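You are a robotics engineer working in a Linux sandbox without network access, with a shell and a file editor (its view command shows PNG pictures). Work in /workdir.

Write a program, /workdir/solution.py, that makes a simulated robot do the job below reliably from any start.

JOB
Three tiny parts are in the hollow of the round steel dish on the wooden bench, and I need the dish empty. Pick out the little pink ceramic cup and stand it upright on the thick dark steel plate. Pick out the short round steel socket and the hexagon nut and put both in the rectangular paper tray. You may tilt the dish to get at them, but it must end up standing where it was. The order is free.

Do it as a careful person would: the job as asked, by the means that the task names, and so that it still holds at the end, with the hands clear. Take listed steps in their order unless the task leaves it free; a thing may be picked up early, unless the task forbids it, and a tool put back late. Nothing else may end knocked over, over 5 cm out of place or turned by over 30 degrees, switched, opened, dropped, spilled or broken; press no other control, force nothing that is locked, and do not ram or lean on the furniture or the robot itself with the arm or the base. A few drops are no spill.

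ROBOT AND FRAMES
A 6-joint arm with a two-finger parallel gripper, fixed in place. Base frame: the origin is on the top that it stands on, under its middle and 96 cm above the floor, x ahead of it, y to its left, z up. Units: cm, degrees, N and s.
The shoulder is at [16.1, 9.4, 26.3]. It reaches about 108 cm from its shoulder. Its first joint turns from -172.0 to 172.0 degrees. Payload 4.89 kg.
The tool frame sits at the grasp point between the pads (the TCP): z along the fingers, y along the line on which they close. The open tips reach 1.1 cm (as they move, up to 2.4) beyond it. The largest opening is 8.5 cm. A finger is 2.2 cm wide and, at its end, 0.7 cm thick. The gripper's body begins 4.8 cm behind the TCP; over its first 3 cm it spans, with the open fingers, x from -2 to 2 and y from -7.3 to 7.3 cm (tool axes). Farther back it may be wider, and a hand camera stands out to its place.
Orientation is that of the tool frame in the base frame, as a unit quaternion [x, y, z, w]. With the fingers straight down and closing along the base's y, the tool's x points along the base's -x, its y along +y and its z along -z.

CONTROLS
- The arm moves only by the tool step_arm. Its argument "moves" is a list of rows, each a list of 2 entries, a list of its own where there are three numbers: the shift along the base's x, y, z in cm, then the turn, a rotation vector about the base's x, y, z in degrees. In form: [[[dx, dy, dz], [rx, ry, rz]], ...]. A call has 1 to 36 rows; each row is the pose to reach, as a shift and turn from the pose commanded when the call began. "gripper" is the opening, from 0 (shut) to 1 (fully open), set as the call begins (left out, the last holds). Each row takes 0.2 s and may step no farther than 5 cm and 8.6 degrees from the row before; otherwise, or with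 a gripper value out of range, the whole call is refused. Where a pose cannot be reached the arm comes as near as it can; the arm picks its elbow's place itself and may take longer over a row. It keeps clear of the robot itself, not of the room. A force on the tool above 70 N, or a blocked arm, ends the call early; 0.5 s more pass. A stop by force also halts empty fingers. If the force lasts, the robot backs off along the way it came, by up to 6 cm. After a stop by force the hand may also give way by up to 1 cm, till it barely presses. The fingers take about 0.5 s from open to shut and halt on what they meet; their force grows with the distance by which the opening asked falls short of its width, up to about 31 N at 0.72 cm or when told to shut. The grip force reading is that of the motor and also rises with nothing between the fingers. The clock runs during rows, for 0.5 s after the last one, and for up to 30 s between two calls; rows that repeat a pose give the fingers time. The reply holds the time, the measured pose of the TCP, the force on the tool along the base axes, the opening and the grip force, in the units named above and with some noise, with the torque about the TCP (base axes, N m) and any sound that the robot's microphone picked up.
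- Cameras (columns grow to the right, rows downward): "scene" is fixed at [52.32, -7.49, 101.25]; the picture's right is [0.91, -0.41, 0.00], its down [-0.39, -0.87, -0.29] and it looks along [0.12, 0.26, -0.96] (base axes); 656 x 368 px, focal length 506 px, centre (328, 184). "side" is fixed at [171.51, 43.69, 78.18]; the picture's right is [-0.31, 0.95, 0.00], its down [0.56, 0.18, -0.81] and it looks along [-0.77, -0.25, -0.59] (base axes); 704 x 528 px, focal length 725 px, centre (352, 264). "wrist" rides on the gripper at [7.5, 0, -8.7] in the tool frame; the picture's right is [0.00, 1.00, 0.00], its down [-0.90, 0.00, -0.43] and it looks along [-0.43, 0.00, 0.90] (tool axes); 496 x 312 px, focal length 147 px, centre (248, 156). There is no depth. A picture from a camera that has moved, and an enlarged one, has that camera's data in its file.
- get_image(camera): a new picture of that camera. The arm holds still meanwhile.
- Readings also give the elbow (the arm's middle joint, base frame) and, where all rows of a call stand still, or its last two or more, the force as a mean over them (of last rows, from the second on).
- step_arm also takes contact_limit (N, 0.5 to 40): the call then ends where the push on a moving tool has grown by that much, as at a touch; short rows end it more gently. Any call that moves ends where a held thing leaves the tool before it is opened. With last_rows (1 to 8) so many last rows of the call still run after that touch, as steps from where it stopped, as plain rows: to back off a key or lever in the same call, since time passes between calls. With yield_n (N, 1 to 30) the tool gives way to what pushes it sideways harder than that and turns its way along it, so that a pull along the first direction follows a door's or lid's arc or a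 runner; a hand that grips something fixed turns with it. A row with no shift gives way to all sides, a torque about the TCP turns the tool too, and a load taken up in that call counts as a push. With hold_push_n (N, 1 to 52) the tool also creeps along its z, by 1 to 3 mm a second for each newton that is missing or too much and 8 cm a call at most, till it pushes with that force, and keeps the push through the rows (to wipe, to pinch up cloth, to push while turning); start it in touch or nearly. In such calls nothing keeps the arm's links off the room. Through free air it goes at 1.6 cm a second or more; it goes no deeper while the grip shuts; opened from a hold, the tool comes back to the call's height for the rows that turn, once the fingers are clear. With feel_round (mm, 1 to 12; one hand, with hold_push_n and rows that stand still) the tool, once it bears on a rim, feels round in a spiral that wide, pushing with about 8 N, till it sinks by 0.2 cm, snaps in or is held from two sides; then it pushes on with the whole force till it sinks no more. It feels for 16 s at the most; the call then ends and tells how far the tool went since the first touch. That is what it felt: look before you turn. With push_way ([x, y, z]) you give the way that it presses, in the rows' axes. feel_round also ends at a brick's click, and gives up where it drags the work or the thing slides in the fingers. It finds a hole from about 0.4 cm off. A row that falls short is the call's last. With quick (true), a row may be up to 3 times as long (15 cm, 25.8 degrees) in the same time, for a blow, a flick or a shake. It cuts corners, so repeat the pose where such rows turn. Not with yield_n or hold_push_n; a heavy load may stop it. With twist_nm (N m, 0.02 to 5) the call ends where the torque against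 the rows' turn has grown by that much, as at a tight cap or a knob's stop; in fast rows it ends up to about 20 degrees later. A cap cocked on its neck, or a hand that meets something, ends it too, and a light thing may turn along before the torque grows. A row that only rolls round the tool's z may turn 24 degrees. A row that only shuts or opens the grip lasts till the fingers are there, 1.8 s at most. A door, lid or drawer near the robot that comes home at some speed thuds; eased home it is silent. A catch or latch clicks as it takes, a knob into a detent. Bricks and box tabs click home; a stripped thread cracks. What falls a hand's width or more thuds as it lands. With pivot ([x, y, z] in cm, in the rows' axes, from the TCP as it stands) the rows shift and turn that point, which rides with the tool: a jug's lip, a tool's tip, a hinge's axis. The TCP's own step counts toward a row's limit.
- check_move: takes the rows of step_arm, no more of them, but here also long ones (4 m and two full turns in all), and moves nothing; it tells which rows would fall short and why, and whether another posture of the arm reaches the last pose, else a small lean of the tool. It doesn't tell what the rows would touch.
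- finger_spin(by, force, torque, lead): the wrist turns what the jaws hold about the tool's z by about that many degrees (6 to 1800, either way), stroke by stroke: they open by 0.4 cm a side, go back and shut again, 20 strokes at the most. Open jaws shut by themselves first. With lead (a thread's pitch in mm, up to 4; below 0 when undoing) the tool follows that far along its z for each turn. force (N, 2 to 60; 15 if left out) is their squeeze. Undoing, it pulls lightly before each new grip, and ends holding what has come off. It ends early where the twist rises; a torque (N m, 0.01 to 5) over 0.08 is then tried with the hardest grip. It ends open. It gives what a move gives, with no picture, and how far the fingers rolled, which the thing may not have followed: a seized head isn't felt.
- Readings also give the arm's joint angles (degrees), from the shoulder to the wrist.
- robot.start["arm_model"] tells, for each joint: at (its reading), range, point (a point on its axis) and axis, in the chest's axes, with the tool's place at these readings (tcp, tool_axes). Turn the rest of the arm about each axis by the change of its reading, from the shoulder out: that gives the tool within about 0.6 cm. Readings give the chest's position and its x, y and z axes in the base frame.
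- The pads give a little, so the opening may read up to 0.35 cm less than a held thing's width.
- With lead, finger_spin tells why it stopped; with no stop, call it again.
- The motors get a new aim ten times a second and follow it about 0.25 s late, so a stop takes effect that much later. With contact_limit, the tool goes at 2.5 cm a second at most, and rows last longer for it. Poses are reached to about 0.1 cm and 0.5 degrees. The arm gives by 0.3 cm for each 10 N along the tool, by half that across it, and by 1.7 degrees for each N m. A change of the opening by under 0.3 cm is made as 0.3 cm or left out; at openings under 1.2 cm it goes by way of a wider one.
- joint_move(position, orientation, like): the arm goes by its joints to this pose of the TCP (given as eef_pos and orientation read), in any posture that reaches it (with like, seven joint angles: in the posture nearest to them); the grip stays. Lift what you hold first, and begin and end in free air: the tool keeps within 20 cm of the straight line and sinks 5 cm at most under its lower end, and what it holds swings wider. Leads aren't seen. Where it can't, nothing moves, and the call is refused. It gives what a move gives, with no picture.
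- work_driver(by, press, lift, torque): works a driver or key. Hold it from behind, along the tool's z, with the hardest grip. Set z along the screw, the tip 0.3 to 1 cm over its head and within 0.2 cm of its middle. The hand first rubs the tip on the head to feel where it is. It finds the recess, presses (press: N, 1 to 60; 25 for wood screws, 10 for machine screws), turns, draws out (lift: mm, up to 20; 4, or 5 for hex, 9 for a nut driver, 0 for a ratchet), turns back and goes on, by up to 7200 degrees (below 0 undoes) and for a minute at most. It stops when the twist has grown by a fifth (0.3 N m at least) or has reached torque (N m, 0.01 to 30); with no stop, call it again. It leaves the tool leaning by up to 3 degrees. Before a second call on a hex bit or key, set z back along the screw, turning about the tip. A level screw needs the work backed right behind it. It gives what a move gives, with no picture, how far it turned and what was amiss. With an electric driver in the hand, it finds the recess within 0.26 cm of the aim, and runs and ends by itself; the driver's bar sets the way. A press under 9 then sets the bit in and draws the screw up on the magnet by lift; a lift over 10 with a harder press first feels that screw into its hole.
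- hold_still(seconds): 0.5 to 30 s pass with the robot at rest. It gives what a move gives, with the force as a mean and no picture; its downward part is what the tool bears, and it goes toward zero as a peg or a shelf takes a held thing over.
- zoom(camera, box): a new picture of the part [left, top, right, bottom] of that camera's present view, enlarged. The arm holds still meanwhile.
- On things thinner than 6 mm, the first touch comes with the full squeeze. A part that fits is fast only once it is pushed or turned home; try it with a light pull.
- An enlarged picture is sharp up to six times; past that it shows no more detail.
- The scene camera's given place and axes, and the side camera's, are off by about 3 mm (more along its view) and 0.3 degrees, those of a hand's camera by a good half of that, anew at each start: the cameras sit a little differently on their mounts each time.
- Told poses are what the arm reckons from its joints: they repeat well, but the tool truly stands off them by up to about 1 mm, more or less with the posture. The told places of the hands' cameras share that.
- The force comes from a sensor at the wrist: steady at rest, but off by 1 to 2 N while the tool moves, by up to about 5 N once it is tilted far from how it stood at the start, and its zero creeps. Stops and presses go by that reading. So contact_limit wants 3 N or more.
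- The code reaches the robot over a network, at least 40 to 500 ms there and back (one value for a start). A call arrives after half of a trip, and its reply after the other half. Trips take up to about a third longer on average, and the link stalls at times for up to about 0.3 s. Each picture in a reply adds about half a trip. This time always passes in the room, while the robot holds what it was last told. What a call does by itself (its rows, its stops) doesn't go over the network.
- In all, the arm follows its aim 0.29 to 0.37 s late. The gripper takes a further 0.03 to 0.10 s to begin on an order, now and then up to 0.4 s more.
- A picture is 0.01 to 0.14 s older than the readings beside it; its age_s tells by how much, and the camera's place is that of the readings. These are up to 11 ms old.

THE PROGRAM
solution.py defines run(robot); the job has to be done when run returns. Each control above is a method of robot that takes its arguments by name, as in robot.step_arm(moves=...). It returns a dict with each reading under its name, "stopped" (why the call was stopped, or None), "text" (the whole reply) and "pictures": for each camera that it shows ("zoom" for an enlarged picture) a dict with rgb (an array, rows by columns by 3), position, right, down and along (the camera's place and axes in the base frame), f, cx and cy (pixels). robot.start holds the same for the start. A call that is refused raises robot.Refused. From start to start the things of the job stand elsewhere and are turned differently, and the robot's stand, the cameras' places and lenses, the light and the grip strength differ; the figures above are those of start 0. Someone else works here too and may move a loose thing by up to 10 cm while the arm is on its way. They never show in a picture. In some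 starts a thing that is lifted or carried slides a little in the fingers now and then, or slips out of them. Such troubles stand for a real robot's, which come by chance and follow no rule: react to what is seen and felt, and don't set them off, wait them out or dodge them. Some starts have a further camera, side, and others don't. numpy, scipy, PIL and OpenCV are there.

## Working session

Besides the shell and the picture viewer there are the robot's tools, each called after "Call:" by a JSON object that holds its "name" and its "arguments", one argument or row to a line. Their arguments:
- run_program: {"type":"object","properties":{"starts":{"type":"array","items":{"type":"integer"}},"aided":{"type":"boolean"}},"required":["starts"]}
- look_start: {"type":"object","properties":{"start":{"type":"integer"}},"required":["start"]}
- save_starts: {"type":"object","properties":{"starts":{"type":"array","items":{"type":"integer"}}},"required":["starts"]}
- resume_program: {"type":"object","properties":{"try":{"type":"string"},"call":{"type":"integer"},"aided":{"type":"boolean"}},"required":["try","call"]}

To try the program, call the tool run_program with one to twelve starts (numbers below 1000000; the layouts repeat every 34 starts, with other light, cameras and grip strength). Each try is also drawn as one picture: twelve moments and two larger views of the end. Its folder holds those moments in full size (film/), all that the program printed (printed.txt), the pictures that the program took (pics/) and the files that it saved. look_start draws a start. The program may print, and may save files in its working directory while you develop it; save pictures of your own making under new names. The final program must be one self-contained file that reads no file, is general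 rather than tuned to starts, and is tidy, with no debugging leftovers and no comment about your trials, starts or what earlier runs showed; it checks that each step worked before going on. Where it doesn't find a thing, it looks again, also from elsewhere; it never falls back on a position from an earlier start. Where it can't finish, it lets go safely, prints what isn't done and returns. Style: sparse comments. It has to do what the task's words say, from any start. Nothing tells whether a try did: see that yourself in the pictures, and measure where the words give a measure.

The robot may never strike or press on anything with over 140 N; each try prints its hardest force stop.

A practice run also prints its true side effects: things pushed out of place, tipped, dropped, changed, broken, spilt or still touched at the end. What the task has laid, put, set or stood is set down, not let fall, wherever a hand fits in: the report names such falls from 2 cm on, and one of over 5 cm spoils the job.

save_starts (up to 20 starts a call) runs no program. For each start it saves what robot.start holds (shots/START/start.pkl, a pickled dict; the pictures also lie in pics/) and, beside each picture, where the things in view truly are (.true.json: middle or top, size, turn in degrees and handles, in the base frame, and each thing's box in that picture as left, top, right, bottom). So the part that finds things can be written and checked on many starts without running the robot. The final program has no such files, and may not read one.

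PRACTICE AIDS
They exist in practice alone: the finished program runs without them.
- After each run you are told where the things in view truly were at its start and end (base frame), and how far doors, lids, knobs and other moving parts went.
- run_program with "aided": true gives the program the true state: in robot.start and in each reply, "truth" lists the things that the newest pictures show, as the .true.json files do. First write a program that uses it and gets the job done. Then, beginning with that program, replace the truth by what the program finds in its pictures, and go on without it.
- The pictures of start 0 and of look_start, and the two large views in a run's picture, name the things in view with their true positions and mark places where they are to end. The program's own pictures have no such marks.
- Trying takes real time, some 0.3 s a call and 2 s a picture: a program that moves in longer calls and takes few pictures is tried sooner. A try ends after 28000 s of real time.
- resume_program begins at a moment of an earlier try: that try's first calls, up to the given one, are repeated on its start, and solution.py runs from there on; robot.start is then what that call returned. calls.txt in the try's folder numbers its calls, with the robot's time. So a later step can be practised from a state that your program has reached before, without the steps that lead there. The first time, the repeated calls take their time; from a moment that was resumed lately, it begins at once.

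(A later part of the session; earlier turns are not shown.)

Call:
{"name": "run_program", "arguments": {
  "starts": [321,322,323,324,325,326,327,328,329,330,331,332],
  "aided": true
}}

```text
start 321: the program ran to its end; ended at 282 s after 152 calls; force stops 0; side effects: none; picture: runs/021_start321/film.png
truly, at the start (base frame, cm): ceramic nozzle middle [72.0, 27.0, -4.2], turned 0.0 degrees; thick steel plate middle [93.6, 15.4, -7.4], turned 88.0 degrees; socket middle [78.0, 25.0, -5.2], turned 0.0 degrees; paper tray middle [49.7, 15.4, -5.5], turned 42.0 degrees; nut middle [73.0, 22.0, -6.2], turned 0.0 degrees
truly, at the end (base frame, cm): ceramic nozzle middle [96.2, 15.5, -4.4], turned 10.0 degrees; thick steel plate middle [93.6, 15.4, -7.4], turned 88.0 degrees; socket middle [50.9, 13.7, -6.2], turned -65.0 degrees; paper tray middle [49.7, 15.4, -5.5], turned 42.0 degrees; nut middle [48.5, 16.7, -7.2], turned -109.0 degrees; steel parts dish middle [75.0, 25.0, -5.9], turned 0.0 degrees
DROP ceramic nozzle 2 16
SLIDE ceramic nozzle put/approach [ 0.03 -0.02  0.45] [5.01 0.16 6.71] at [74.6, 26.3, -4.2] tilt 0 w 0.0
The cup: it slipped from the fingers.
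Done.

start 322: the program ran to its end; ended at 339 s after 159 calls; force stops 0; side effects: none; picture: runs/021_start322/film.png
truly, at the start (base frame, cm): ceramic nozzle middle [81.2, 22.0, -4.2], turned 0.0 degrees; thick steel plate middle [102.8, 21.5, -7.4], turned -88.0 degrees; socket middle [87.2, 20.0, -5.2], turned 0.0 degrees; paper tray middle [53.2, 13.4, -5.5], turned 21.0 degrees; nut middle [82.2, 17.0, -6.2], turned 0.0 degrees
truly, at the end (base frame, cm): ceramic nozzle middle [100.1, 21.3, -4.4], turned 88.0 degrees; thick steel plate middle [102.8, 21.5, -7.4], turned -88.0 degrees; socket middle [53.8, 11.7, -6.2], turned -80.0 degrees; paper tray middle [53.2, 13.4, -5.5], turned 21.0 degrees; nut middle [52.4, 15.3, -7.2], turned -129.0 degrees; steel parts dish middle [84.2, 20.0, -5.9], turned 0.0 degrees; right fitting bench drawer middle [82.8, 14.6, -21.9], slid to 0.0 (shut 0.0, open 38.5)
truly, parts that move: right fitting bench drawer slides from 0 (shut) to 385 (open) mm: 0 at the start, 0 to 0 on the way, 0 at the end
DROP ceramic nozzle 3 11
SLIDE ceramic nozzle put/approach [0.1  0.12 0.89] [8.11 0.43 4.83] at [86.3, 22.1, -4.2] tilt 0 w 0.0
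The cup: it slipped from the fingers.
Done.

start 323: the program ran to its end; ended at 405 s after 209 calls; force stops 0; side effects: none; picture: runs/021_start323/film.png
truly, at the start (base frame, cm): ceramic nozzle middle [72.0, -2.5, -4.2], turned 0.0 degrees; thick steel plate middle [105.1, 9.8, -7.4], turned 96.0 degrees; socket middle [78.0, -4.5, -5.2], turned 0.0 degrees; paper tray middle [50.8, -11.9, -5.5], turned 127.0 degrees; nut middle [73.0, -7.5, -6.2], turned 0.0 degrees; steel parts dish middle [75.0, -4.5, -5.9], turned 0.0 degrees
truly, at the end (base frame, cm): ceramic nozzle middle [102.7, 9.3, -4.4], turned 17.0 degrees; thick steel plate middle [105.1, 9.8, -7.4], turned 96.0 degrees; socket middle [52.1, -10.7, -6.2], turned 42.0 degrees; paper tray middle [50.8, -11.9, -5.5], turned 127.0 degrees; nut middle [49.3, -13.0, -7.2], turned -23.0 degrees; steel parts dish middle [75.0, -4.5, -5.9], turned 0.0 degrees
DROP ceramic nozzle 15 18
SLIDE ceramic nozzle put/approach [-0.04 -0.05  0.78] [ 8.68 -1.24  7.56] at [96.3, 7.6, -7.1] tilt 90 w 0.0
The cup: it slipped from the fingers.
Done.

start 324: the program ran to its end; ended at 574 s after 346 calls; force stops 0; side effects: none; picture: runs/021_start324/film.png
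truly, at the start (base frame, cm): ceramic nozzle middle [61.2, -17.0, 3.8], turned -180.0 degrees; thick steel plate middle [19.4, -27.6, 0.6], turned -161.0 degrees; socket middle [55.2, -15.0, 2.8], turned -180.0 degrees; paper tray middle [78.5, -15.0, 2.5], turned -28.0 degrees; nut middle [60.2, -12.0, 1.8], turned -180.0 degrees; measuring jug middle [23.3, -10.6, 7.3], turned 0.0 degrees
truly, at the end (base frame, cm): ceramic nozzle middle [64.3, -1.0, 2.4], turned 11.0 degrees; thick steel plate middle [19.4, -27.6, 0.6], turned -161.0 degrees; socket middle [79.3, -13.5, 1.8], turned -104.0 degrees; paper tray middle [78.5, -15.0, 2.5], turned -28.0 degrees; nut middle [75.4, -15.4, 1.2], turned -149.0 degrees; steel parts dish middle [58.2, -15.0, 2.1], turned 180.0 degrees; right fitting bench drawer middle [42.3, -9.6, -13.9], slid to 0.0 (shut 0.0, open 38.5)
truly, parts that move: right fitting bench drawer slides from 0 (shut) to 385 (open) mm: 0 at the start, 0 to 0 on the way, 0 at the end
DROP ceramic nozzle 1 29
SLIDE ceramic nozzle put/approach [-0.04 -0.07  0.62] [3.19 3.39 8.32] at [56.1, -16.4, 2.3] tilt 90 w 0.0
The cup: it slipped from the fingers.
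MOVED measuring jug [23.3, -10.6, 7.3] -> [22.9, -10.6, 7.3] tilt 0 in pick/close_in tcp [63.74, -0.95, 2.91]
The nut: it slipped from the fingers.
The cup: there is no room for the fingers.
The cup: there is no room for the fingers.
The cup: there is no room for the fingers.
The cup: there is no room for the fingers.
The cup: there is no room for the fingers.
Not in place: cup.

start 325: the program ran to its end; ended at 445 s after 252 calls; force stops 0; side effects: none; picture: runs/021_start325/film.png
truly, at the start (base frame, cm): ceramic nozzle middle [72.0, 15.6, -4.2], turned 0.0 degrees; thick steel plate middle [95.1, 27.5, -7.4], turned -23.0 degrees; socket middle [78.0, 13.6, -5.2], turned 0.0 degrees; paper tray middle [65.0, -6.0, -5.5], turned 155.0 degrees; nut middle [73.0, 10.6, -6.2], turned 0.0 degrees; steel parts dish middle [75.0, 13.6, -5.9], turned 0.0 degrees
truly, at the end (base frame, cm): ceramic nozzle middle [96.1, 29.7, -4.4], turned -40.0 degrees; thick steel plate middle [95.1, 27.5, -7.4], turned -23.0 degrees; socket middle [65.5, -4.3, -6.2], turned 56.0 degrees; paper tray middle [65.0, -6.0, -5.5], turned 155.0 degrees; nut middle [64.2, -7.7, -7.2], turned 4.0 degrees; steel parts dish middle [75.0, 13.6, -5.9], turned 0.0 degrees
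DROP ceramic nozzle 5 14
SLIDE ceramic nozzle put/approach [-0.07  0.    0.57] [ 4.62 -1.64  9.69] at [81.5, 19.9, -7.1] tilt 90 w 0.0
The cup: it slipped from the fingers.
MOVED ceramic nozzle [81.5, 19.9, -7.1] -> [81.8, 19.5, -7.1] tilt 91 in pick/grip tcp [82.28, 19.91, -5.1]
The cup: it slid in the fingers.
Done.

start 326: the program ran to its end; ended at 286 s after 152 calls; force stops 0; side effects: none; picture: runs/021_start326/film.png
truly, at the start (base frame, cm): ceramic nozzle middle [76.7, 22.0, -4.2], turned 0.0 degrees; thick steel plate middle [93.8, 20.0, -7.4], turned -90.0 degrees; socket middle [82.7, 20.0, -5.2], turned 0.0 degrees; paper tray middle [46.7, 28.8, -5.5], turned 108.0 degrees; nut middle [77.7, 17.0, -6.2], turned 0.0 degrees; steel parts dish middle [79.7, 20.0, -5.9], turned 0.0 degrees
truly, at the end (base frame, cm): ceramic nozzle middle [91.4, 20.0, -4.4], turned 41.0 degrees; thick steel plate middle [93.8, 20.0, -7.4], turned -90.0 degrees; socket middle [44.9, 27.9, -6.2], turned 0.0 degrees; paper tray middle [46.7, 28.8, -5.5], turned 108.0 degrees; nut middle [48.2, 29.3, -7.2], turned -41.0 degrees; steel parts dish middle [79.7, 20.0, -5.9], turned 0.0 degrees
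truly, parts that move: right fitting bench drawer slides from 0 (shut) to 385 (open) mm: 0 at the start, 0 to 0 on the way, 0 at the end
DROP ceramic nozzle 2 9
SLIDE ceramic nozzle put/approach [-0.04 -0.03  0.48] [6.36 0.79 6.79] at [79.8, 21.8, -4.2] tilt 0 w 0.0
The cup: it slipped from the fingers.
Done.

start 327: the program ran to its end; ended at 318 s after 174 calls; force stops 0; side effects: none; picture: runs/021_start327/film.png
truly, at the start (base frame, cm): ceramic nozzle middle [77.2, 22.0, -4.2], turned 0.0 degrees; thick steel plate middle [103.6, 31.4, -7.4], turned -39.0 degrees; socket middle [83.2, 20.0, -5.2], turned 0.0 degrees; paper tray middle [72.0, 1.4, -5.5], turned 94.0 degrees; nut middle [78.2, 17.0, -6.2], turned 0.0 degrees
truly, at the end (base frame, cm): ceramic nozzle middle [101.9, 28.9, -4.4], turned 34.0 degrees; thick steel plate middle [103.6, 31.4, -7.4], turned -39.0 degrees; socket middle [73.7, 1.3, -6.2], turned -11.0 degrees; paper tray middle [72.0, 1.4, -5.5], turned 94.0 degrees; nut middle [70.2, 1.1, -7.2], turned -56.0 degrees; steel parts dish middle [80.2, 20.0, -5.9], turned 0.0 degrees; right fitting bench drawer middle [82.8, 14.6, -21.9], slid to 0.0 (shut 0.0, open 38.5); measuring jug middle [115.1, 15.6, -0.7], turned 180.0 degrees
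truly, parts that move: right fitting bench drawer slides from 0 (shut) to 385 (open) mm: 0 at the start, 0 to 0 on the way, 0 at the end
DROP ceramic nozzle 8 14
SLIDE ceramic nozzle put/approach [0.14 0.04 0.86] [ 8.41 -0.58  5.23] at [93.2, 26.7, -5.6] tilt 0 w 0.0
The cup: it slipped from the fingers.
Done.

start 328: the program ran to its end; ended at 362 s after 214 calls; force stops 0; side effects: none; picture: runs/021_start328/film.png
truly, at the start (base frame, cm): ceramic nozzle middle [72.0, 16.7, -4.2], turned 0.0 degrees; thick steel plate middle [100.4, 27.8, -7.4], turned -42.0 degrees; socket middle [78.0, 14.7, -5.2], turned 0.0 degrees; paper tray middle [63.3, 29.8, -5.5], turned 172.0 degrees; nut middle [73.0, 11.7, -6.2], turned 0.0 degrees; steel parts dish middle [75.0, 14.7, -5.9], turned 0.0 degrees
truly, at the end (base frame, cm): ceramic nozzle middle [102.3, 29.6, -4.4], turned 172.0 degrees; thick steel plate middle [100.4, 27.8, -7.4], turned -42.0 degrees; socket middle [62.9, 27.7, -6.2], turned 71.0 degrees; paper tray middle [63.3, 29.8, -5.5], turned 172.0 degrees; nut middle [63.6, 31.6, -7.2], turned 21.0 degrees; steel parts dish middle [75.0, 14.7, -5.9], turned 0.0 degrees
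DROP ceramic nozzle 12 15
SLIDE ceramic nozzle put/approach [ 0.09 -0.    0.79] [ 7.56 -2.51  8.75] at [91.4, 23.7, -7.1] tilt 90 w 0.0
The cup: it slipped from the fingers.
Done.

start 329: the program ran to its end; ended at 420 s after 250 calls; force stops 0; side effects: none; picture: runs/021_start329/film.png
truly, at the start (base frame, cm): ceramic nozzle middle [43.3, -12.2, 3.8], turned -45.0 degrees; thick steel plate middle [45.5, -37.2, 0.6], turned -151.0 degrees; socket middle [46.2, -17.9, 2.8], turned -45.0 degrees; paper tray middle [30.6, 10.6, 2.5], turned 120.0 degrees; nut middle [40.5, -16.5, 1.8], turned -45.0 degrees; steel parts dish middle [44.1, -15.7, 2.1], turned -45.0 degrees
truly, at the end (base frame, cm): ceramic nozzle middle [47.9, -38.8, 3.6], turned -106.0 degrees; thick steel plate middle [45.5, -37.2, 0.6], turned -151.0 degrees; socket middle [31.7, 11.2, 1.8], turned 88.0 degrees; paper tray middle [30.6, 10.6, 2.5], turned 120.0 degrees; nut middle [29.0, 9.6, 0.8], turned 30.0 degrees; steel parts dish middle [44.1, -15.7, 2.1], turned -45.0 degrees; right fitting bench drawer middle [33.5, -12.8, -13.9], slid to 0.0 (shut 0.0, open 38.5)
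truly, parts that move: right fitting bench drawer slides from 0 (shut) to 385 (open) mm: 0 at the start, 0 to 0 on the way, 0 at the end
DROP ceramic nozzle 5 17
SLIDE ceramic nozzle put/approach [-0.01  0.09  0.59] [4.34 0.03 6.3 ] at [44.9, -20.9, 4.3] tilt 74 w 0.0
The cup: it slipped from the fingers.
The cup: there is no room for the fingers.
The cup: there is no room for the fingers.
MOVED ceramic nozzle [44.9, -20.9, 4.3] -> [43.6, -19.7, 2.3] tilt 90 in pick/grip tcp [46.08, -17.79, 4.27]
MOVED ceramic nozzle [58.0, -21.8, 0.9] -> [56.0, -15.0, 0.9] tilt 90 in pick/close_in tcp [58.07, -21.97, 6.05]
The cup: it is not seen where it was.
Done.

start 330: the program ran to its end; ended at 254 s after 152 calls; force stops 0; side effects: none; picture: runs/021_start330/film.png
truly, at the start (base frame, cm): ceramic nozzle middle [72.0, 13.2, -4.2], turned 0.0 degrees; thick steel plate middle [93.6, 26.2, -7.4], turned -87.0 degrees; socket middle [78.0, 11.2, -5.2], turned 0.0 degrees; paper tray middle [46.2, -7.2, -5.5], turned -74.0 degrees; nut middle [73.0, 8.2, -6.2], turned 0.0 degrees; steel parts dish middle [75.0, 11.2, -5.9], turned 0.0 degrees; right fitting bench drawer middle [82.8, 14.6, -21.9], slid to 0.0 (shut 0.0, open 38.5)
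truly, at the end (base frame, cm): ceramic nozzle middle [95.7, 26.3, -4.4], turned 133.0 degrees; thick steel plate middle [93.6, 26.2, -7.4], turned -87.0 degrees; socket middle [47.8, -6.7, -6.2], turned 6.0 degrees; paper tray middle [46.2, -7.2, -5.5], turned -74.0 degrees; nut middle [44.4, -7.6, -7.2], turned -43.0 degrees; steel parts dish middle [75.0, 11.2, -5.9], turned 0.0 degrees
truly, parts that move: right fitting bench drawer slides from 0 (shut) to 385 (open) mm: 0 at the start, 0 to 0 on the way, 0 at the end
DROP ceramic nozzle 3 13
SLIDE ceramic nozzle put/approach [-0.08 -0.06  0.59] [ 5.02 -4.2   6.84] at [76.2, 15.6, -4.2] tilt 0 w 0.0
The cup: it slipped from the fingers.
Done.

start 331: the program ran to its end; ended at 631 s after 332 calls; force stops 0; side effects: none; picture: runs/021_start331/film.png
truly, at the start (base frame, cm): ceramic nozzle middle [79.1, 17.0, -4.2], turned 0.0 degrees; thick steel plate middle [99.3, 9.7, -7.4], turned 72.0 degrees; socket middle [85.1, 15.0, -5.2], turned 0.0 degrees; paper tray middle [58.9, 22.2, -5.5], turned 36.0 degrees; nut middle [80.1, 12.0, -6.2], turned 0.0 degrees
truly, at the end (base frame, cm): ceramic nozzle middle [64.1, 4.9, -5.6], turned -71.0 degrees; thick steel plate middle [99.3, 9.7, -7.4], turned 72.0 degrees; socket middle [59.9, 20.8, -6.2], turned -65.0 degrees; paper tray middle [58.9, 22.2, -5.5], turned 36.0 degrees; nut middle [57.9, 23.5, -7.2], turned -114.0 degrees; steel parts dish middle [82.1, 15.0, -5.9], turned 0.0 degrees; right fitting bench drawer middle [82.8, 9.6, -21.9], slid to 0.0 (shut 0.0, open 38.5)
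truly, parts that move: right fitting bench drawer slides from 0 (shut) to 385 (open) mm: 0 at the start, 0 to 0 on the way, 0 at the end
DROP ceramic nozzle 7 11
SLIDE ceramic nozzle put/approach [0.04 0.11 0.47] [5.29 5.88 9.51] at [90.7, 15.6, -7.1] tilt 90 w 0.0
The cup: it slipped from the fingers.
The cup: it is not seen where it was.
The cup: there is no room for the fingers.
The cup: there is no room for the fingers.
The cup: there is no room for the fingers.
The cup: there is no room for the fingers.
Not in place: cup.

start 332: the program ran to its end; ended at 307 s after 166 calls; force stops 0; side effects: none; picture: runs/021_start332/film.png
truly, at the start (base frame, cm): ceramic nozzle middle [82.1, 22.0, -4.2], turned 0.0 degrees; thick steel plate middle [105.1, 25.0, -7.4], turned 90.0 degrees; socket middle [88.1, 20.0, -5.2], turned 0.0 degrees; paper tray middle [60.2, -3.5, -5.5], turned 4.0 degrees; nut middle [83.1, 17.0, -6.2], turned 0.0 degrees
truly, at the end (base frame, cm): ceramic nozzle middle [102.6, 24.9, -4.4], turned 52.0 degrees; thick steel plate middle [105.1, 25.0, -7.4], turned 90.0 degrees; socket middle [60.1, -5.5, -6.2], turned -58.0 degrees; paper tray middle [60.2, -3.5, -5.5], turned 4.0 degrees; nut middle [60.0, -1.9, -7.2], turned 34.0 degrees; steel parts dish middle [85.1, 20.0, -5.9], turned 0.0 degrees; right fitting bench drawer middle [87.8, 14.6, -21.9], slid to 0.0 (shut 0.0, open 38.5)
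truly, parts that move: right fitting bench drawer slides from 0 (shut) to 385 (open) mm: 0 at the start, 0 to 0 on the way, 0 at the end
DROP ceramic nozzle 10 12
SLIDE ceramic nozzle put/approach [ 0.12 -0.06  0.75] [3.87 0.1  5.9 ] at [101.3, 24.7, -4.4] tilt 0 w 0.0
The cup: it slipped from the fingers.
MOVED socket [88.1, 20.0, -5.2] -> [81.8, 20.9, -5.2] tilt 0 in pick/approach tcp [88.11, 19.96, 2.57]
The socket: it is not seen where it was.
Done.
```

```bash
cd /workdir && for r in 324 331; do echo "=== $r"; grep -A2000 -m1 "DROP" runs/021_start$r/trace.txt | grep -v "look\|> best\|> track\|> approach  \[[0-9-]\|let_go\|candidates\|pic [0-9]\|new_spots" | sed 's/stopped in row \([0-9]*\): the force on the tool changed.*po /TOUCH\1 /; s/  */ /g' | cut -c1-200 | head -52; done
```

```text
=== 324
DROP ceramic nozzle 1 29
SLIDE ceramic nozzle put/approach [-0.04 -0.07 0.62] [3.19 3.39 8.32] at [56.1, -16.4, 2.3] tilt 90 w 0.0
37 78.2 put/approach [56.82, -20.99, 10.62] [-34. 0. 0.] [-0.8, 0.8, 0.9] 0.0 dropped [3.19 3.39 8.32] 90
 > inspect ['dish'] {'nut': 'nut(0.54 [ 60.24 -12.04 1.55] y37 U)', 'socket': 'socket(0.39 [ 55.26 -14.99 1.55] y29 U)', 'cup': 'cup(0.34 [ 56.28 -16.45 1.55] y36 L)'} 7.9s
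46 95.3 pick/grip [62.72, -12.19, 14.42] [-16. -0. 0.] [-1.2, -0.1, 0.3] 3.36 
 > approach ['cup'] None 0.5s
47 97.3 pick/grip [62.72, -12.19, 14.41] [-16. -0. 0.] [-1.3, -0.1, 0.5] 2.64 
 > approach ['cup'] None 0.8s
48 99.5 pick/grip [62.72, -12.19, 14.41] [-16. -0. 0.] [-1.4, -0.2, 0.2] 5.64 
50 102.2 pick/approach [56.26, -16.44, 10.69] [-54. -0. -0.] [-0.2, 0.1, 0.9] 5.64 
 > approach ['cup'] [56.28, -16.45, 4.21, 305.91, 0.0, 0.0] 0.1s
51 104.6 pick/close_in [56.31, -16.46, 7.39] [-54. 0. -0.] [-0.2, -0.3, 0.7] 5.64 
 > fit_part cup(0.16 [ 56.27 -16.26 1.55] y39 L) 0.2s
53 107.4 pick/close_in [56.34, -16.38, 4.24] [-54. -0. 0.] [-0.3, -0.6, 0.6] 5.64 
 > fit_part cup(0.14 [ 56.24 -16.21 1.55] y38 L) 0.1s
55 109.9 pick/grip [56.34, -16.37, 4.24] [-54. -0. 0.] [-0.3, -0.4, 0.8] 4.81 
56 112.1 pick/rise [56.33, -16.39, 10.59] [-54. -0. 0.] [-0.6, -0.1, -0.2] 4.81 [ 0.14 -0.06 1.99] 91
 > measure_hold 0.0 0.4s
 > approach None 0.0s
59 116.2 put/approach [64.23, -0.91, 10.74] [-91. 0. -0.] [0.2, -1.0, 0.3] 4.81 [ 0.02 -0.13 2.04] 90
60 119.5 put/set_down [64.26, -0.92, 4.94] [-91. 0. 0.] [0.5, -1.5, 0.7] 4.81 [ 0.02 -0.07 2.04] 91
61 122.8 put/set_down/lower_and_open [64.28, -0.94, 2.9] [-91. 0. 0.] [0.8, -0.7, 1.6] 4.77 TOUCH13 [ 0.04 -0.09 2. ] 91
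62 124.0 put/set_down/lower_and_open [64.28, -0.93, 3.0] [-91. 0. 0.] [0.6, -0.7, 1.0] 4.77 [ 0.03 -0.09 2. ] 91
63 125.5 put/set_down/lower_and_open/grip [64.28, -0.93, 3.0] [-91. 0. 0.] [0.7, -0.7, 0.9] 5.87 [-0.17 -0.09 2.1 ] 90
64 128.0 put/set_down/withdraw/rise [64.26, -0.93, 10.67] [-91. 0. 0.] [0.7, -0.8, 0.1] 5.87 
65 129.4 put/set_down/withdraw/grip [64.26, -0.93, 10.67] [-91. 0. 0.] [0.7, -0.8, 0.3] 8.47 
 > scan ['cup'] {'cup': 'cup(0.59 [64.26 -1.11 0.15] y176 L)'} 7.3s
84 155.1 pick/grip [71.9, -1.3, 13.17] [ -1. -12. 0.] [-1.1, 0.5, 0.0] 3.29 
86 159.1 pick/approach [65.67, -1.16, 10.58] [-4. 40. -0.] [-1.0, -0.1, 0.4] 3.29 
 > approach ['cup'] [63.73, -1.07, 2.95, 355.81, 40.0, 0.0] 0.8s
87 161.9 pick/close_in [65.72, -1.27, 6.2] [-4. 40. -0.] [-1.5, 0.1, 0.5] 3.29 
 > fit_part cup(0.49 [64.13 -1.06 0.15] y176 L) 0.1s
89 164.7 pick/close_in [65.8, -1.19, 3.02] [-4. 40. 0.] [-1.1, 0.0, 0.9] 3.29 
 > fit_part cup(0.36 [63.9 -1.03 0.15] y176 L) 0.1s
MOVED measuring jug [23.3, -10.6, 7.3] -> [22.9, -10.6, 7.3] tilt 0 in pick/close_in tcp [63.74, -0.95, 2.91]
91 167.4 pick/close_in [63.74, -0.95, 2.91] [-4. 40. -0.] [-0.7, 0.2, 0.1] 3.29 
92 168.9 pick/grip [63.74, -0.95, 2.91] [-4. 40. -0.] [-0.7, 0.2, 0.1] 1.77 
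93 171.1 pick [65.71, -1.11, 3.21] [-4. 40. -0.] [-1.6, 0.7, 0.3] 1.77 [ 1.1 -0.05 2.09] 92
94 173.6 pick/rise [65.7, -1.11, 10.62] [-4. 40. -0.] [-1.4, 0.1, 0.0] 1.77 [ 1.1 -0.05 2.11] 92
 > measure_hold 0.52 0.3s
97 181.2 put/approach [29.93, -31.99, 10.68] [-54. -34. 0.] [-0.3, 0.4, 0.0] 1.77 [1.03 0.01 2.22] 19
98 183.8 put/approach [21.19, -32.23, 10.64] [-64. -50. 0.] [-0.6, -0.1, 0.2] 1.77 [1.09 0.02 2.15] 2
 > measure_hold 0.0 0.3s
 check_move short put/approach/can_pass would fall short: row 4, 5, 6, 7 (row 4: the arm would meet the robot's body; short by 2.1 cm and 3.0 degrees; no clear posture reaches the last pose 
 check_move short put/approach/can_pass would fall short: row 3, 4, 5, 6, 7 (row 3: the arm would meet the robot's body; short by 1.0 cm and 1.0 degrees; no clear posture reaches the last po
 check_move short put/approach/can_pass would fall short: row 5, 6, 7, 8 (row 5: the arm would meet the robot's body; short by 2.9 cm and 4.0 degrees; no clear posture reaches the last pose 
 check_move short put/approach/can_pass would fall short: row 4, 5, 6, 7, 8, 9 (row 4: the arm would meet the robot's body; short by 0.4 cm and 1.0 degrees; no clear posture reaches the last
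 check_move short put/approach/can_pass would fall short: row 3, 4, 5, 6 (row 3: the arm would meet the robot's body; short by 0.8 cm and 1.0 degrees; no clear posture reaches the last pose 
 check_move short put/approach/can_pass would fall short: row 3, 4, 5, 6 (row 3: the arm would meet the robot's body; short by 4.7 cm and 5.0 degrees; no clear posture reaches the last pose 
 check_move short put/approach/can_pass would fall short: row 6, 7, 8, 9, 10, 11 (row 6: the arm would meet the robot's body; short by 0.4 cm and 1.0 degrees; no clear posture reaches the la
 check_move short put/approach/can_pass would fall short: row 2, 3, 4 (row 2: the arm would meet the robot's body; short by 2.8 cm and 1.0 degrees; no clear posture reaches the last pose fro
 check_move short put/approach/can_pass would fall short: row 6, 7, 8, 9, 10, 11, 12 (row 6: the arm would meet the robot's body; short by 2.4 cm and 5.0 degrees; no clear posture reaches th
=== 331
DROP ceramic nozzle 7 11
SLIDE ceramic nozzle put/approach [0.04 0.11 0.47] [5.29 5.88 9.51] at [90.7, 15.6, -7.1] tilt 90 w 0.0
36 76.9 put/approach [96.67, 10.37, 2.39] [ 7. -0. 0.] [-0.3, 0.1, -0.1] 0.0 dropped [5.29 5.88 9.51] 90
 > inspect ['plate'] {} 6.2s
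 > inspect ['dish'] {'nut': 'nut(0.40 [80.01 11.94 -6.64] y29 U)', 'socket': 'socket(0.34 [84.96 14.84 -6.64] y29 U)'} 8.5s
 > scan ['cup'] {'cup': 'cup(0.27 [90.61 15.44 -8.04] y116 L)'} 7.9s
69 131.7 pick/grip [88.07, 23.63, 11.31] [10. -0. -0.] [0.3, -0.2, -0.2] 3.32 
 > approach ['cup'] None 1.7s
70 134.9 pick/grip [88.08, 23.62, 11.31] [10. -0. -0.] [0.2, 0.0, -0.3] 2.65 
 > approach ['cup'] None 2.0s
71 138.4 pick/grip [88.07, 23.62, 11.31] [10. -0. -0.] [0.2, -0.1, -0.3] 5.64 
73 141.0 pick/approach [93.19, 16.73, 2.5] [26. -0. 0.] [-0.2, -0.2, -0.3] 5.64 
 > approach ['cup'] [91.41, 15.83, -5.38, 386.17, 0.0, 0.0] 0.2s
74 144.0 pick/close_in [93.19, 16.72, -2.21] [26. -0. 0.] [-0.1, -0.1, 0.2] 5.64 
 > fit_part cup(0.14 [90.84 15.32 -8.04] y100 L) 0.1s
76 146.9 pick/close_in [93.32, 16.53, -5.39] [26. -0. 0.] [-0.2, -0.1, 0.2] 5.64 
 > fit_part cup(0.08 [90.58 15.4 -8.04] y113 L) 0.1s
 > scan ['cup'] {'cup': 'cup(0.31 [90.63 15.42 -8.04] y116 L)'} 6.4s
99 177.9 pick/grip [88.02, 23.6, 11.33] [10. -0. 0.] [-0.1, -0.1, -0.9] 3.32 
 > approach ['cup'] None 1.5s
100 181.0 pick/grip [88.02, 23.6, 11.33] [10. -0. 0.] [-0.2, 0.1, -0.7] 2.65 
 > approach ['cup'] None 1.8s
101 184.3 pick/grip [88.02, 23.6, 11.33] [10. -0. 0.] [0.1, -0.2, -0.5] 5.64 
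103 186.9 pick/approach [93.28, 16.71, 2.48] [26. -0. 0.] [-0.4, 0.2, -0.1] 5.64 
 > approach ['cup'] [91.44, 15.81, -5.38, 385.8, 0.0, 0.0] 0.2s
104 189.9 pick/close_in [93.2, 16.61, -2.14] [26. 0. 0.] [0.0, -0.1, 0.1] 5.64 
 > fit_part cup(0.17 [90.54 15.38 -8.04] y117 L) 0.1s
106 192.9 pick/close_in [93.22, 16.71, -5.45] [26. 0. -0.] [-0.4, 0.0, -0.2] 5.64 
 > fit_part cup(0.07 [90.6 15.4 -8.04] y114 L) 0.1s
108 195.6 pick/close_in [91.46, 15.8, -5.38] [26. -0. -0.] [0.1, -0.1, -0.2] 5.64 
109 197.8 pick/grip [91.45, 15.81, -5.34] [26. -0. -0.] [0.1, 0.0, -0.3] 4.68 
110 200.2 pick [93.29, 16.73, -5.12] [26. -0. -0.] [-0.4, -0.3, -0.3] 4.68 [0.81 0.14 1.68] 91
111 202.7 pick/rise [93.3, 16.67, 2.54] [26. -0. -0.] [-0.2, -0.2, -0.9] 4.68 [0.83 0.11 1.74] 91
 > measure_hold 0.0 0.4s
 > approach None 0.0s
114 209.2 put/approach [64.18, 7.95, 2.5] [-81. 0. 0.] [0.1, -0.4, -0.4] 4.68 [ 0.97 -0.04 1.8 ] 90
115 212.8 put/set_down [64.16, 7.98, -3.29] [-81. -0. -0.] [-0.5, -0.1, -0.4] 4.68 [ 0.93 -0.02 1.71] 91
116 216.2 put/set_down/lower_and_open [64.17, 7.96, -5.36] [-81. -0. -0.] [-0.2, -0.3, 0.4] 4.68 TOUCH13 [0.94 0.08 1.74] 91
117 217.6 put/set_down/lower_and_open [64.16, 7.96, -5.25] [-81. -0. -0.] [-0.3, -0.1, -0.4] 4.68 [0.94 0.09 1.75] 91
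118 219.1 put/set_down/lower_and_open/grip [64.07, 7.99, -5.25] [-81. -0. -0.] [-0.3, 0.0, -0.3] 5.84 [0.69 0.14 1.85] 90
119 221.7 put/set_down/withdraw/rise [64.11, 8.0, 2.44] [-81. -0. -0.] [-0.3, -0.1, -0.6] 5.84 
120 223.2 put/set_down/withdraw/grip [64.11, 8.01, 2.43] [-81. -0. -0.] [-0.1, 0.1, -0.8] 8.53 
 > inspect ['dish'] {'nut': 'nut(0.41 [80.03 11.93 -6.64] y29 U)', 'socket': 'socket(0.35 [84.98 14.84 -6.64] y31 U)'} 5.1s
127 237.9 pick/grip [84.69, 19.34, 6.23] [11. 0. -0.] [-0.2, -0.2, -0.5] 3.36 
129 240.5 pick/approach [84.98, 14.8, 2.42] [10. -0. 0.] [-0.4, 0.0, -0.6] 3.36 
 > approach ['socket'] [84.98, 14.84, -3.92, 370.58, 0.0, 0.0] 0.6s
130 242.5 pick/close_in [84.99, 14.83, 0.31] [11. 0. -0.] [-0.2, -0.2, -0.2] 3.36 
 > fit_part socket(0.44 [84.93 14.87 -6.64] y28 U) 0.1s
132 245.9 pick/close_in [84.93, 14.96, -3.92] [11. -0. 0.] [-0.3, -0.4, -0.2] 3.36 
 > fit_part socket(0.41 [84.86 14.85 -6.64] y31 U) 0.1s
134 248.0 pick/grip [84.94, 14.95, -3.91] [11. -0. 0.] [-0.2, -0.3, 0.1] 1.81 
135 250.4 pick/rise [84.95, 14.95, 2.4] [11. -0. 0.] [-0.4, -0.2, -1.2] 1.81 [-0.18 0.12 1.3 ] 0
```

```bash
cd /workdir && ls && cat mk.sh tr.sh && wc -l p_*.py && cat runs/021_start324/trace.txt | cut -c1-220 | tail -80
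```

```text
aided.py
dev.py
geo.py
kin.py
mk.sh
old_job_018.py
old_part_018.py
p_arm.py
p_find.py
p_job.py
p_part.py
p_view.py
pics
runs
sheet.py
shots
showlog.py
solution.py
start0
summ.py
t1.py
t10.py
t11.py
t12.py
t13.py
t14.py
t15.py
t16.py
t17.py
t18.py
t19.py
t2.py
t20.py
t21.py
t22.py
t23.py
t24.py
t25.py
t26.py
t27.py
t28.py
t29.py
t3.py
t30.py
t31.py
t32.py
t4.py
t5.py
t6.py
t7.py
t8.py
t9.py
t_aid.py
t_spy.py
tmp
tr.sh
#!/bin/bash
cd /workdir
cat p_arm.py p_view.py p_find.py p_part.py p_job.py > solution.py
[ "$1" = spy ] && { cat t_spy.py; echo "DROP=dict($2)"; } >> solution.py
python -c "import ast;ast.parse(open('solution.py').read())" && wc -l solution.py
#!/bin/bash
# tr.sh run N : condensed trace after first DROP/slip
grep -A${3:-400} -m1 "${4:-DROP}" runs/$1/trace.txt | grep -v "look\|> best\|> track\|approach  \[\|let_go\|candidates\|pic [0-9]" | sed 's/stopped in row \([0-9]*\): the force on the tool changed.*po /TOUCH\1 /; s/  */ /g' | cut -c1-190 | head -${2:-40}
  169 p_arm.py
  153 p_find.py
  616 p_job.py
  119 p_part.py
  116 p_view.py
 1173 total
   > approach  [67.81, -5.04, 20.45, -0.98, 0.0, 0.0] 0.3s
281 pic 62 locate/scan/look_round/look
283 454.7 locate/scan/look_round/look/approach [68.03, 7.97, 20.45] [-1. -0. -0.] [-0.6, 0.0, 0.8] 8.51    
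   > approach  [68.03, 7.96, 20.45, -0.98, 0.0, 0.0] 0.2s
284 pic 63 locate/scan/look_round/look
286 457.7 locate/scan/look_round/look/approach [75.75, 2.77, 18.16] [ -1. -24.   1.] [-0.5, 0.3, 0.2] 8.51    
   > approach  [75.76, 2.82, 18.16, -0.98, -24.0, 0.0] 0.1s
287 pic 64 locate/scan/look_round/look
   > new_spots  [[64.47, -1.12, 0.15], [82.72, -10.32, 0.15]] 0.1s
289 461.0 locate/scan/look_round/look/approach [68.08, 2.85, 14.48] [-1. -0. -0.] [-1.1, 0.5, 0.5] 8.51    
   > approach  [68.05, 2.81, 14.45, -1.11, 0.0, 0.0] 0.2s
290 pic 65 locate/scan/look_round/look
292 463.6 locate/scan/look_round/look/approach [67.86, -5.17, 14.39] [-1.  0. -0.] [-0.8, 0.9, 0.1] 8.51    
   > approach  [67.89, -5.19, 14.45, -1.11, 0.0, 0.0] 0.1s
293 pic 66 locate/scan/look_round/look
295 466.6 locate/scan/look_round/look/approach [71.98, -1.26, 13.15] [ -1. -12.   0.] [-1.4, 0.1, 0.5] 8.51    
   > approach  [72.0, -1.26, 13.09, -1.11, -12.0, 0.0] 0.2s
296 pic 67 locate/scan/look_round/look
   > candidates ['cup'] ['cup(0.43 [64.43 -1.04  0.15] y0 U)', 'cup(0.03 [63.65 -0.4   0.15] y0 U)', 'cup(0.07 [64.58 -1.13  0.15] y143 L)', 'cup(0.05 [63.27 -0.18  0.15] y144 L)'] 1.4s
   > scan ['cup'] {'cup': 'cup(0.43 [64.43 -1.04  0.15] y0 U)'} 6.0s
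297 469.8 pick/grip [71.98, -1.27, 13.15] [ -1. -12.   0.] [-1.4, 0.3, 0.3] 3.29    
   > approach ['cup'] None 7.6s
298 478.9 pick/grip [71.98, -1.27, 13.15] [ -1. -12.   0.] [-1.4, 0.2, 0.4] 2.6    
   > approach ['cup'] None 7.7s
299 488.0 let_go/grip [71.98, -1.27, 13.15] [ -1. -12.   0.] [-1.4, 0.2, 0.4] 3.4    
300 489.6 let_go/withdraw/grip [71.98, -1.27, 13.15] [ -1. -12.   0.] [-1.6, 0.0, 0.1] 8.51    
302 492.7 locate/scan/look_round/look/approach [67.93, -5.08, 20.48] [-1.  0.  0.] [-1.2, 0.4, 0.2] 8.51    
   > approach  [67.86, -5.1, 20.45, -1.03, 0.0, 0.0] 0.2s
303 pic 68 locate/scan/look_round/look
305 495.9 locate/scan/look_round/look/approach [68.05, 7.93, 20.36] [-1.  0. -0.] [-1.0, 0.3, 0.4] 8.51    
   > approach  [68.09, 7.89, 20.45, -1.03, 0.0, 0.0] 0.1s
306 pic 69 locate/scan/look_round/look
308 499.0 locate/scan/look_round/look/approach [75.79, 2.7, 18.17] [ -1. -24.   0.] [-0.9, 0.8, 0.2] 8.51    
   > approach  [75.81, 2.75, 18.16, -1.03, -24.0, 0.0] 0.2s
309 pic 70 locate/scan/look_round/look
   > new_spots  [[64.45, -1.16, 0.15], [82.86, -10.34, 0.15]] 0.2s
311 502.7 locate/scan/look_round/look/approach [68.08, 2.75, 14.51] [-1. -0. -0.] [-0.9, 0.8, 1.0] 8.51    
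   > approach  [68.03, 2.77, 14.45, -1.15, 0.0, 0.0] 0.2s
312 pic 71 locate/scan/look_round/look
314 505.6 locate/scan/look_round/look/approach [67.87, -5.25, 14.4] [-1.  0.  0.] [-1.2, 0.2, 0.2] 8.51    
   > approach  [67.87, -5.23, 14.45, -1.15, 0.0, 0.0] 0.2s
315 pic 72 locate/scan/look_round/look
317 508.4 locate/scan/look_round/look/approach [71.93, -1.25, 13.09] [ -1. -12.   0.] [-0.8, 0.0, 0.3] 8.51    
   > approach  [71.98, -1.31, 13.09, -1.15, -12.0, 0.0] 0.2s
318 pic 73 locate/scan/look_round/look
   > candidates ['cup'] ['cup(0.46 [64.38 -0.99  0.15] y0 U)', 'cup(0.46 [64.38 -0.99  0.15] y0 U)', 'cup(0.06 [64.92 -1.32  0.15] y147 L)', 'cup(0.05 [63.38 -0.57  0.15] y160 L)'] 1.6s
   > scan ['cup'] {'cup': 'cup(0.46 [64.38 -0.99  0.15] y0 U)'} 6.5s
319 511.9 pick/grip [71.94, -1.27, 13.1] [ -1. -12.   0.] [-1.1, 0.1, 0.3] 3.33    
   > approach ['cup'] None 7.3s
320 520.6 pick/grip [71.94, -1.27, 13.1] [ -1. -12.   0.] [-1.0, -0.2, 0.4] 2.6    
   > approach ['cup'] None 6.3s
321 528.4 let_go/grip [71.94, -1.27, 13.1] [ -1. -12.   0.] [-1.0, 0.0, 0.3] 3.4    
322 530.0 let_go/withdraw/grip [71.94, -1.27, 13.1] [ -1. -12.   0.] [-1.0, 0.1, 0.4] 8.51    
324 533.3 locate/scan/look_round/look/approach [67.87, -5.0, 20.45] [-1.  0. -0.] [-1.1, 0.1, 0.0] 8.51    
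   > approach  [67.81, -5.05, 20.45, -0.99, 0.0, 0.0] 0.3s
325 pic 74 locate/scan/look_round/look
327 536.5 locate/scan/look_round/look/approach [68.05, 7.9, 20.43] [-1. -0.  0.] [-1.4, 0.0, -0.1] 8.51    
   > approach  [68.03, 7.94, 20.45, -0.99, 0.0, 0.0] 0.2s
328 pic 75 locate/scan/look_round/look
330 539.6 locate/scan/look_round/look/approach [75.66, 2.78, 18.21] [ -1. -24.  -0.] [-0.6, 0.7, 0.2] 8.51    
   > approach  [75.76, 2.81, 18.16, -0.99, -24.0, 0.0] 0.1s
331 pic 76 locate/scan/look_round/look
   > new_spots  [[64.38, -1.14, 0.15], [82.72, -10.31, 0.15]] 0.2s
333 543.3 locate/scan/look_round/look/approach [68.0, 2.79, 14.41] [-1. -0.  0.] [-0.4, 0.2, 0.0] 8.51    
   > approach  [67.95, 2.79, 14.45, -1.13, 0.0, 0.0] 0.2s
334 pic 77 locate/scan/look_round/look
336 546.2 locate/scan/look_round/look/approach [67.76, -5.25, 14.44] [-1.  0.  0.] [-0.8, 0.7, 0.2] 8.51    
   > approach  [67.8, -5.21, 14.45, -1.13, 0.0, 0.0] 0.2s
337 pic 78 locate/scan/look_round/look
339 549.0 locate/scan/look_round/look/approach [71.9, -1.21, 13.14] [ -1. -12.  -0.] [-1.2, 0.6, 0.5] 8.51    
   > approach  [71.9, -1.29, 13.09, -1.13, -12.0, 0.0] 0.2s
340 pic 79 locate/scan/look_round/look
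   > candidates ['cup'] ['cup(0.45 [64.38 -1.02  0.15] y0 U)', 'cup(0.04 [63.61 -0.47  0.15] y0 U)', 'cup(0.06 [64.67 -1.14  0.15] y156 L)', 'cup(0.05 [63.15 -0.37  0.15] y153 L)'] 1.5s
   > scan ['cup'] {'cup': 'cup(0.45 [64.38 -1.02  0.15] y0 U)'} 6.6s
341 552.5 pick/grip [71.89, -1.19, 13.12] [ -1. -12.  -0.] [-1.4, 0.4, 0.5] 3.33    
   > approach ['cup'] None 9.8s
342 563.7 pick/grip [71.89, -1.19, 13.12] [ -1. -12.  -0.] [-1.1, 0.2, 0.3] 2.64    
   > approach ['cup'] None 7.2s
343 572.4 let_go/grip [71.89, -1.19, 13.12] [ -1. -12.  -0.] [-1.3, 0.3, 0.2] 3.44    
344 574.0 let_go/withdraw/grip [71.89, -1.19, 13.11] [ -1. -12.  -0.] [-1.0, 0.3, 0.4] 8.51    
```

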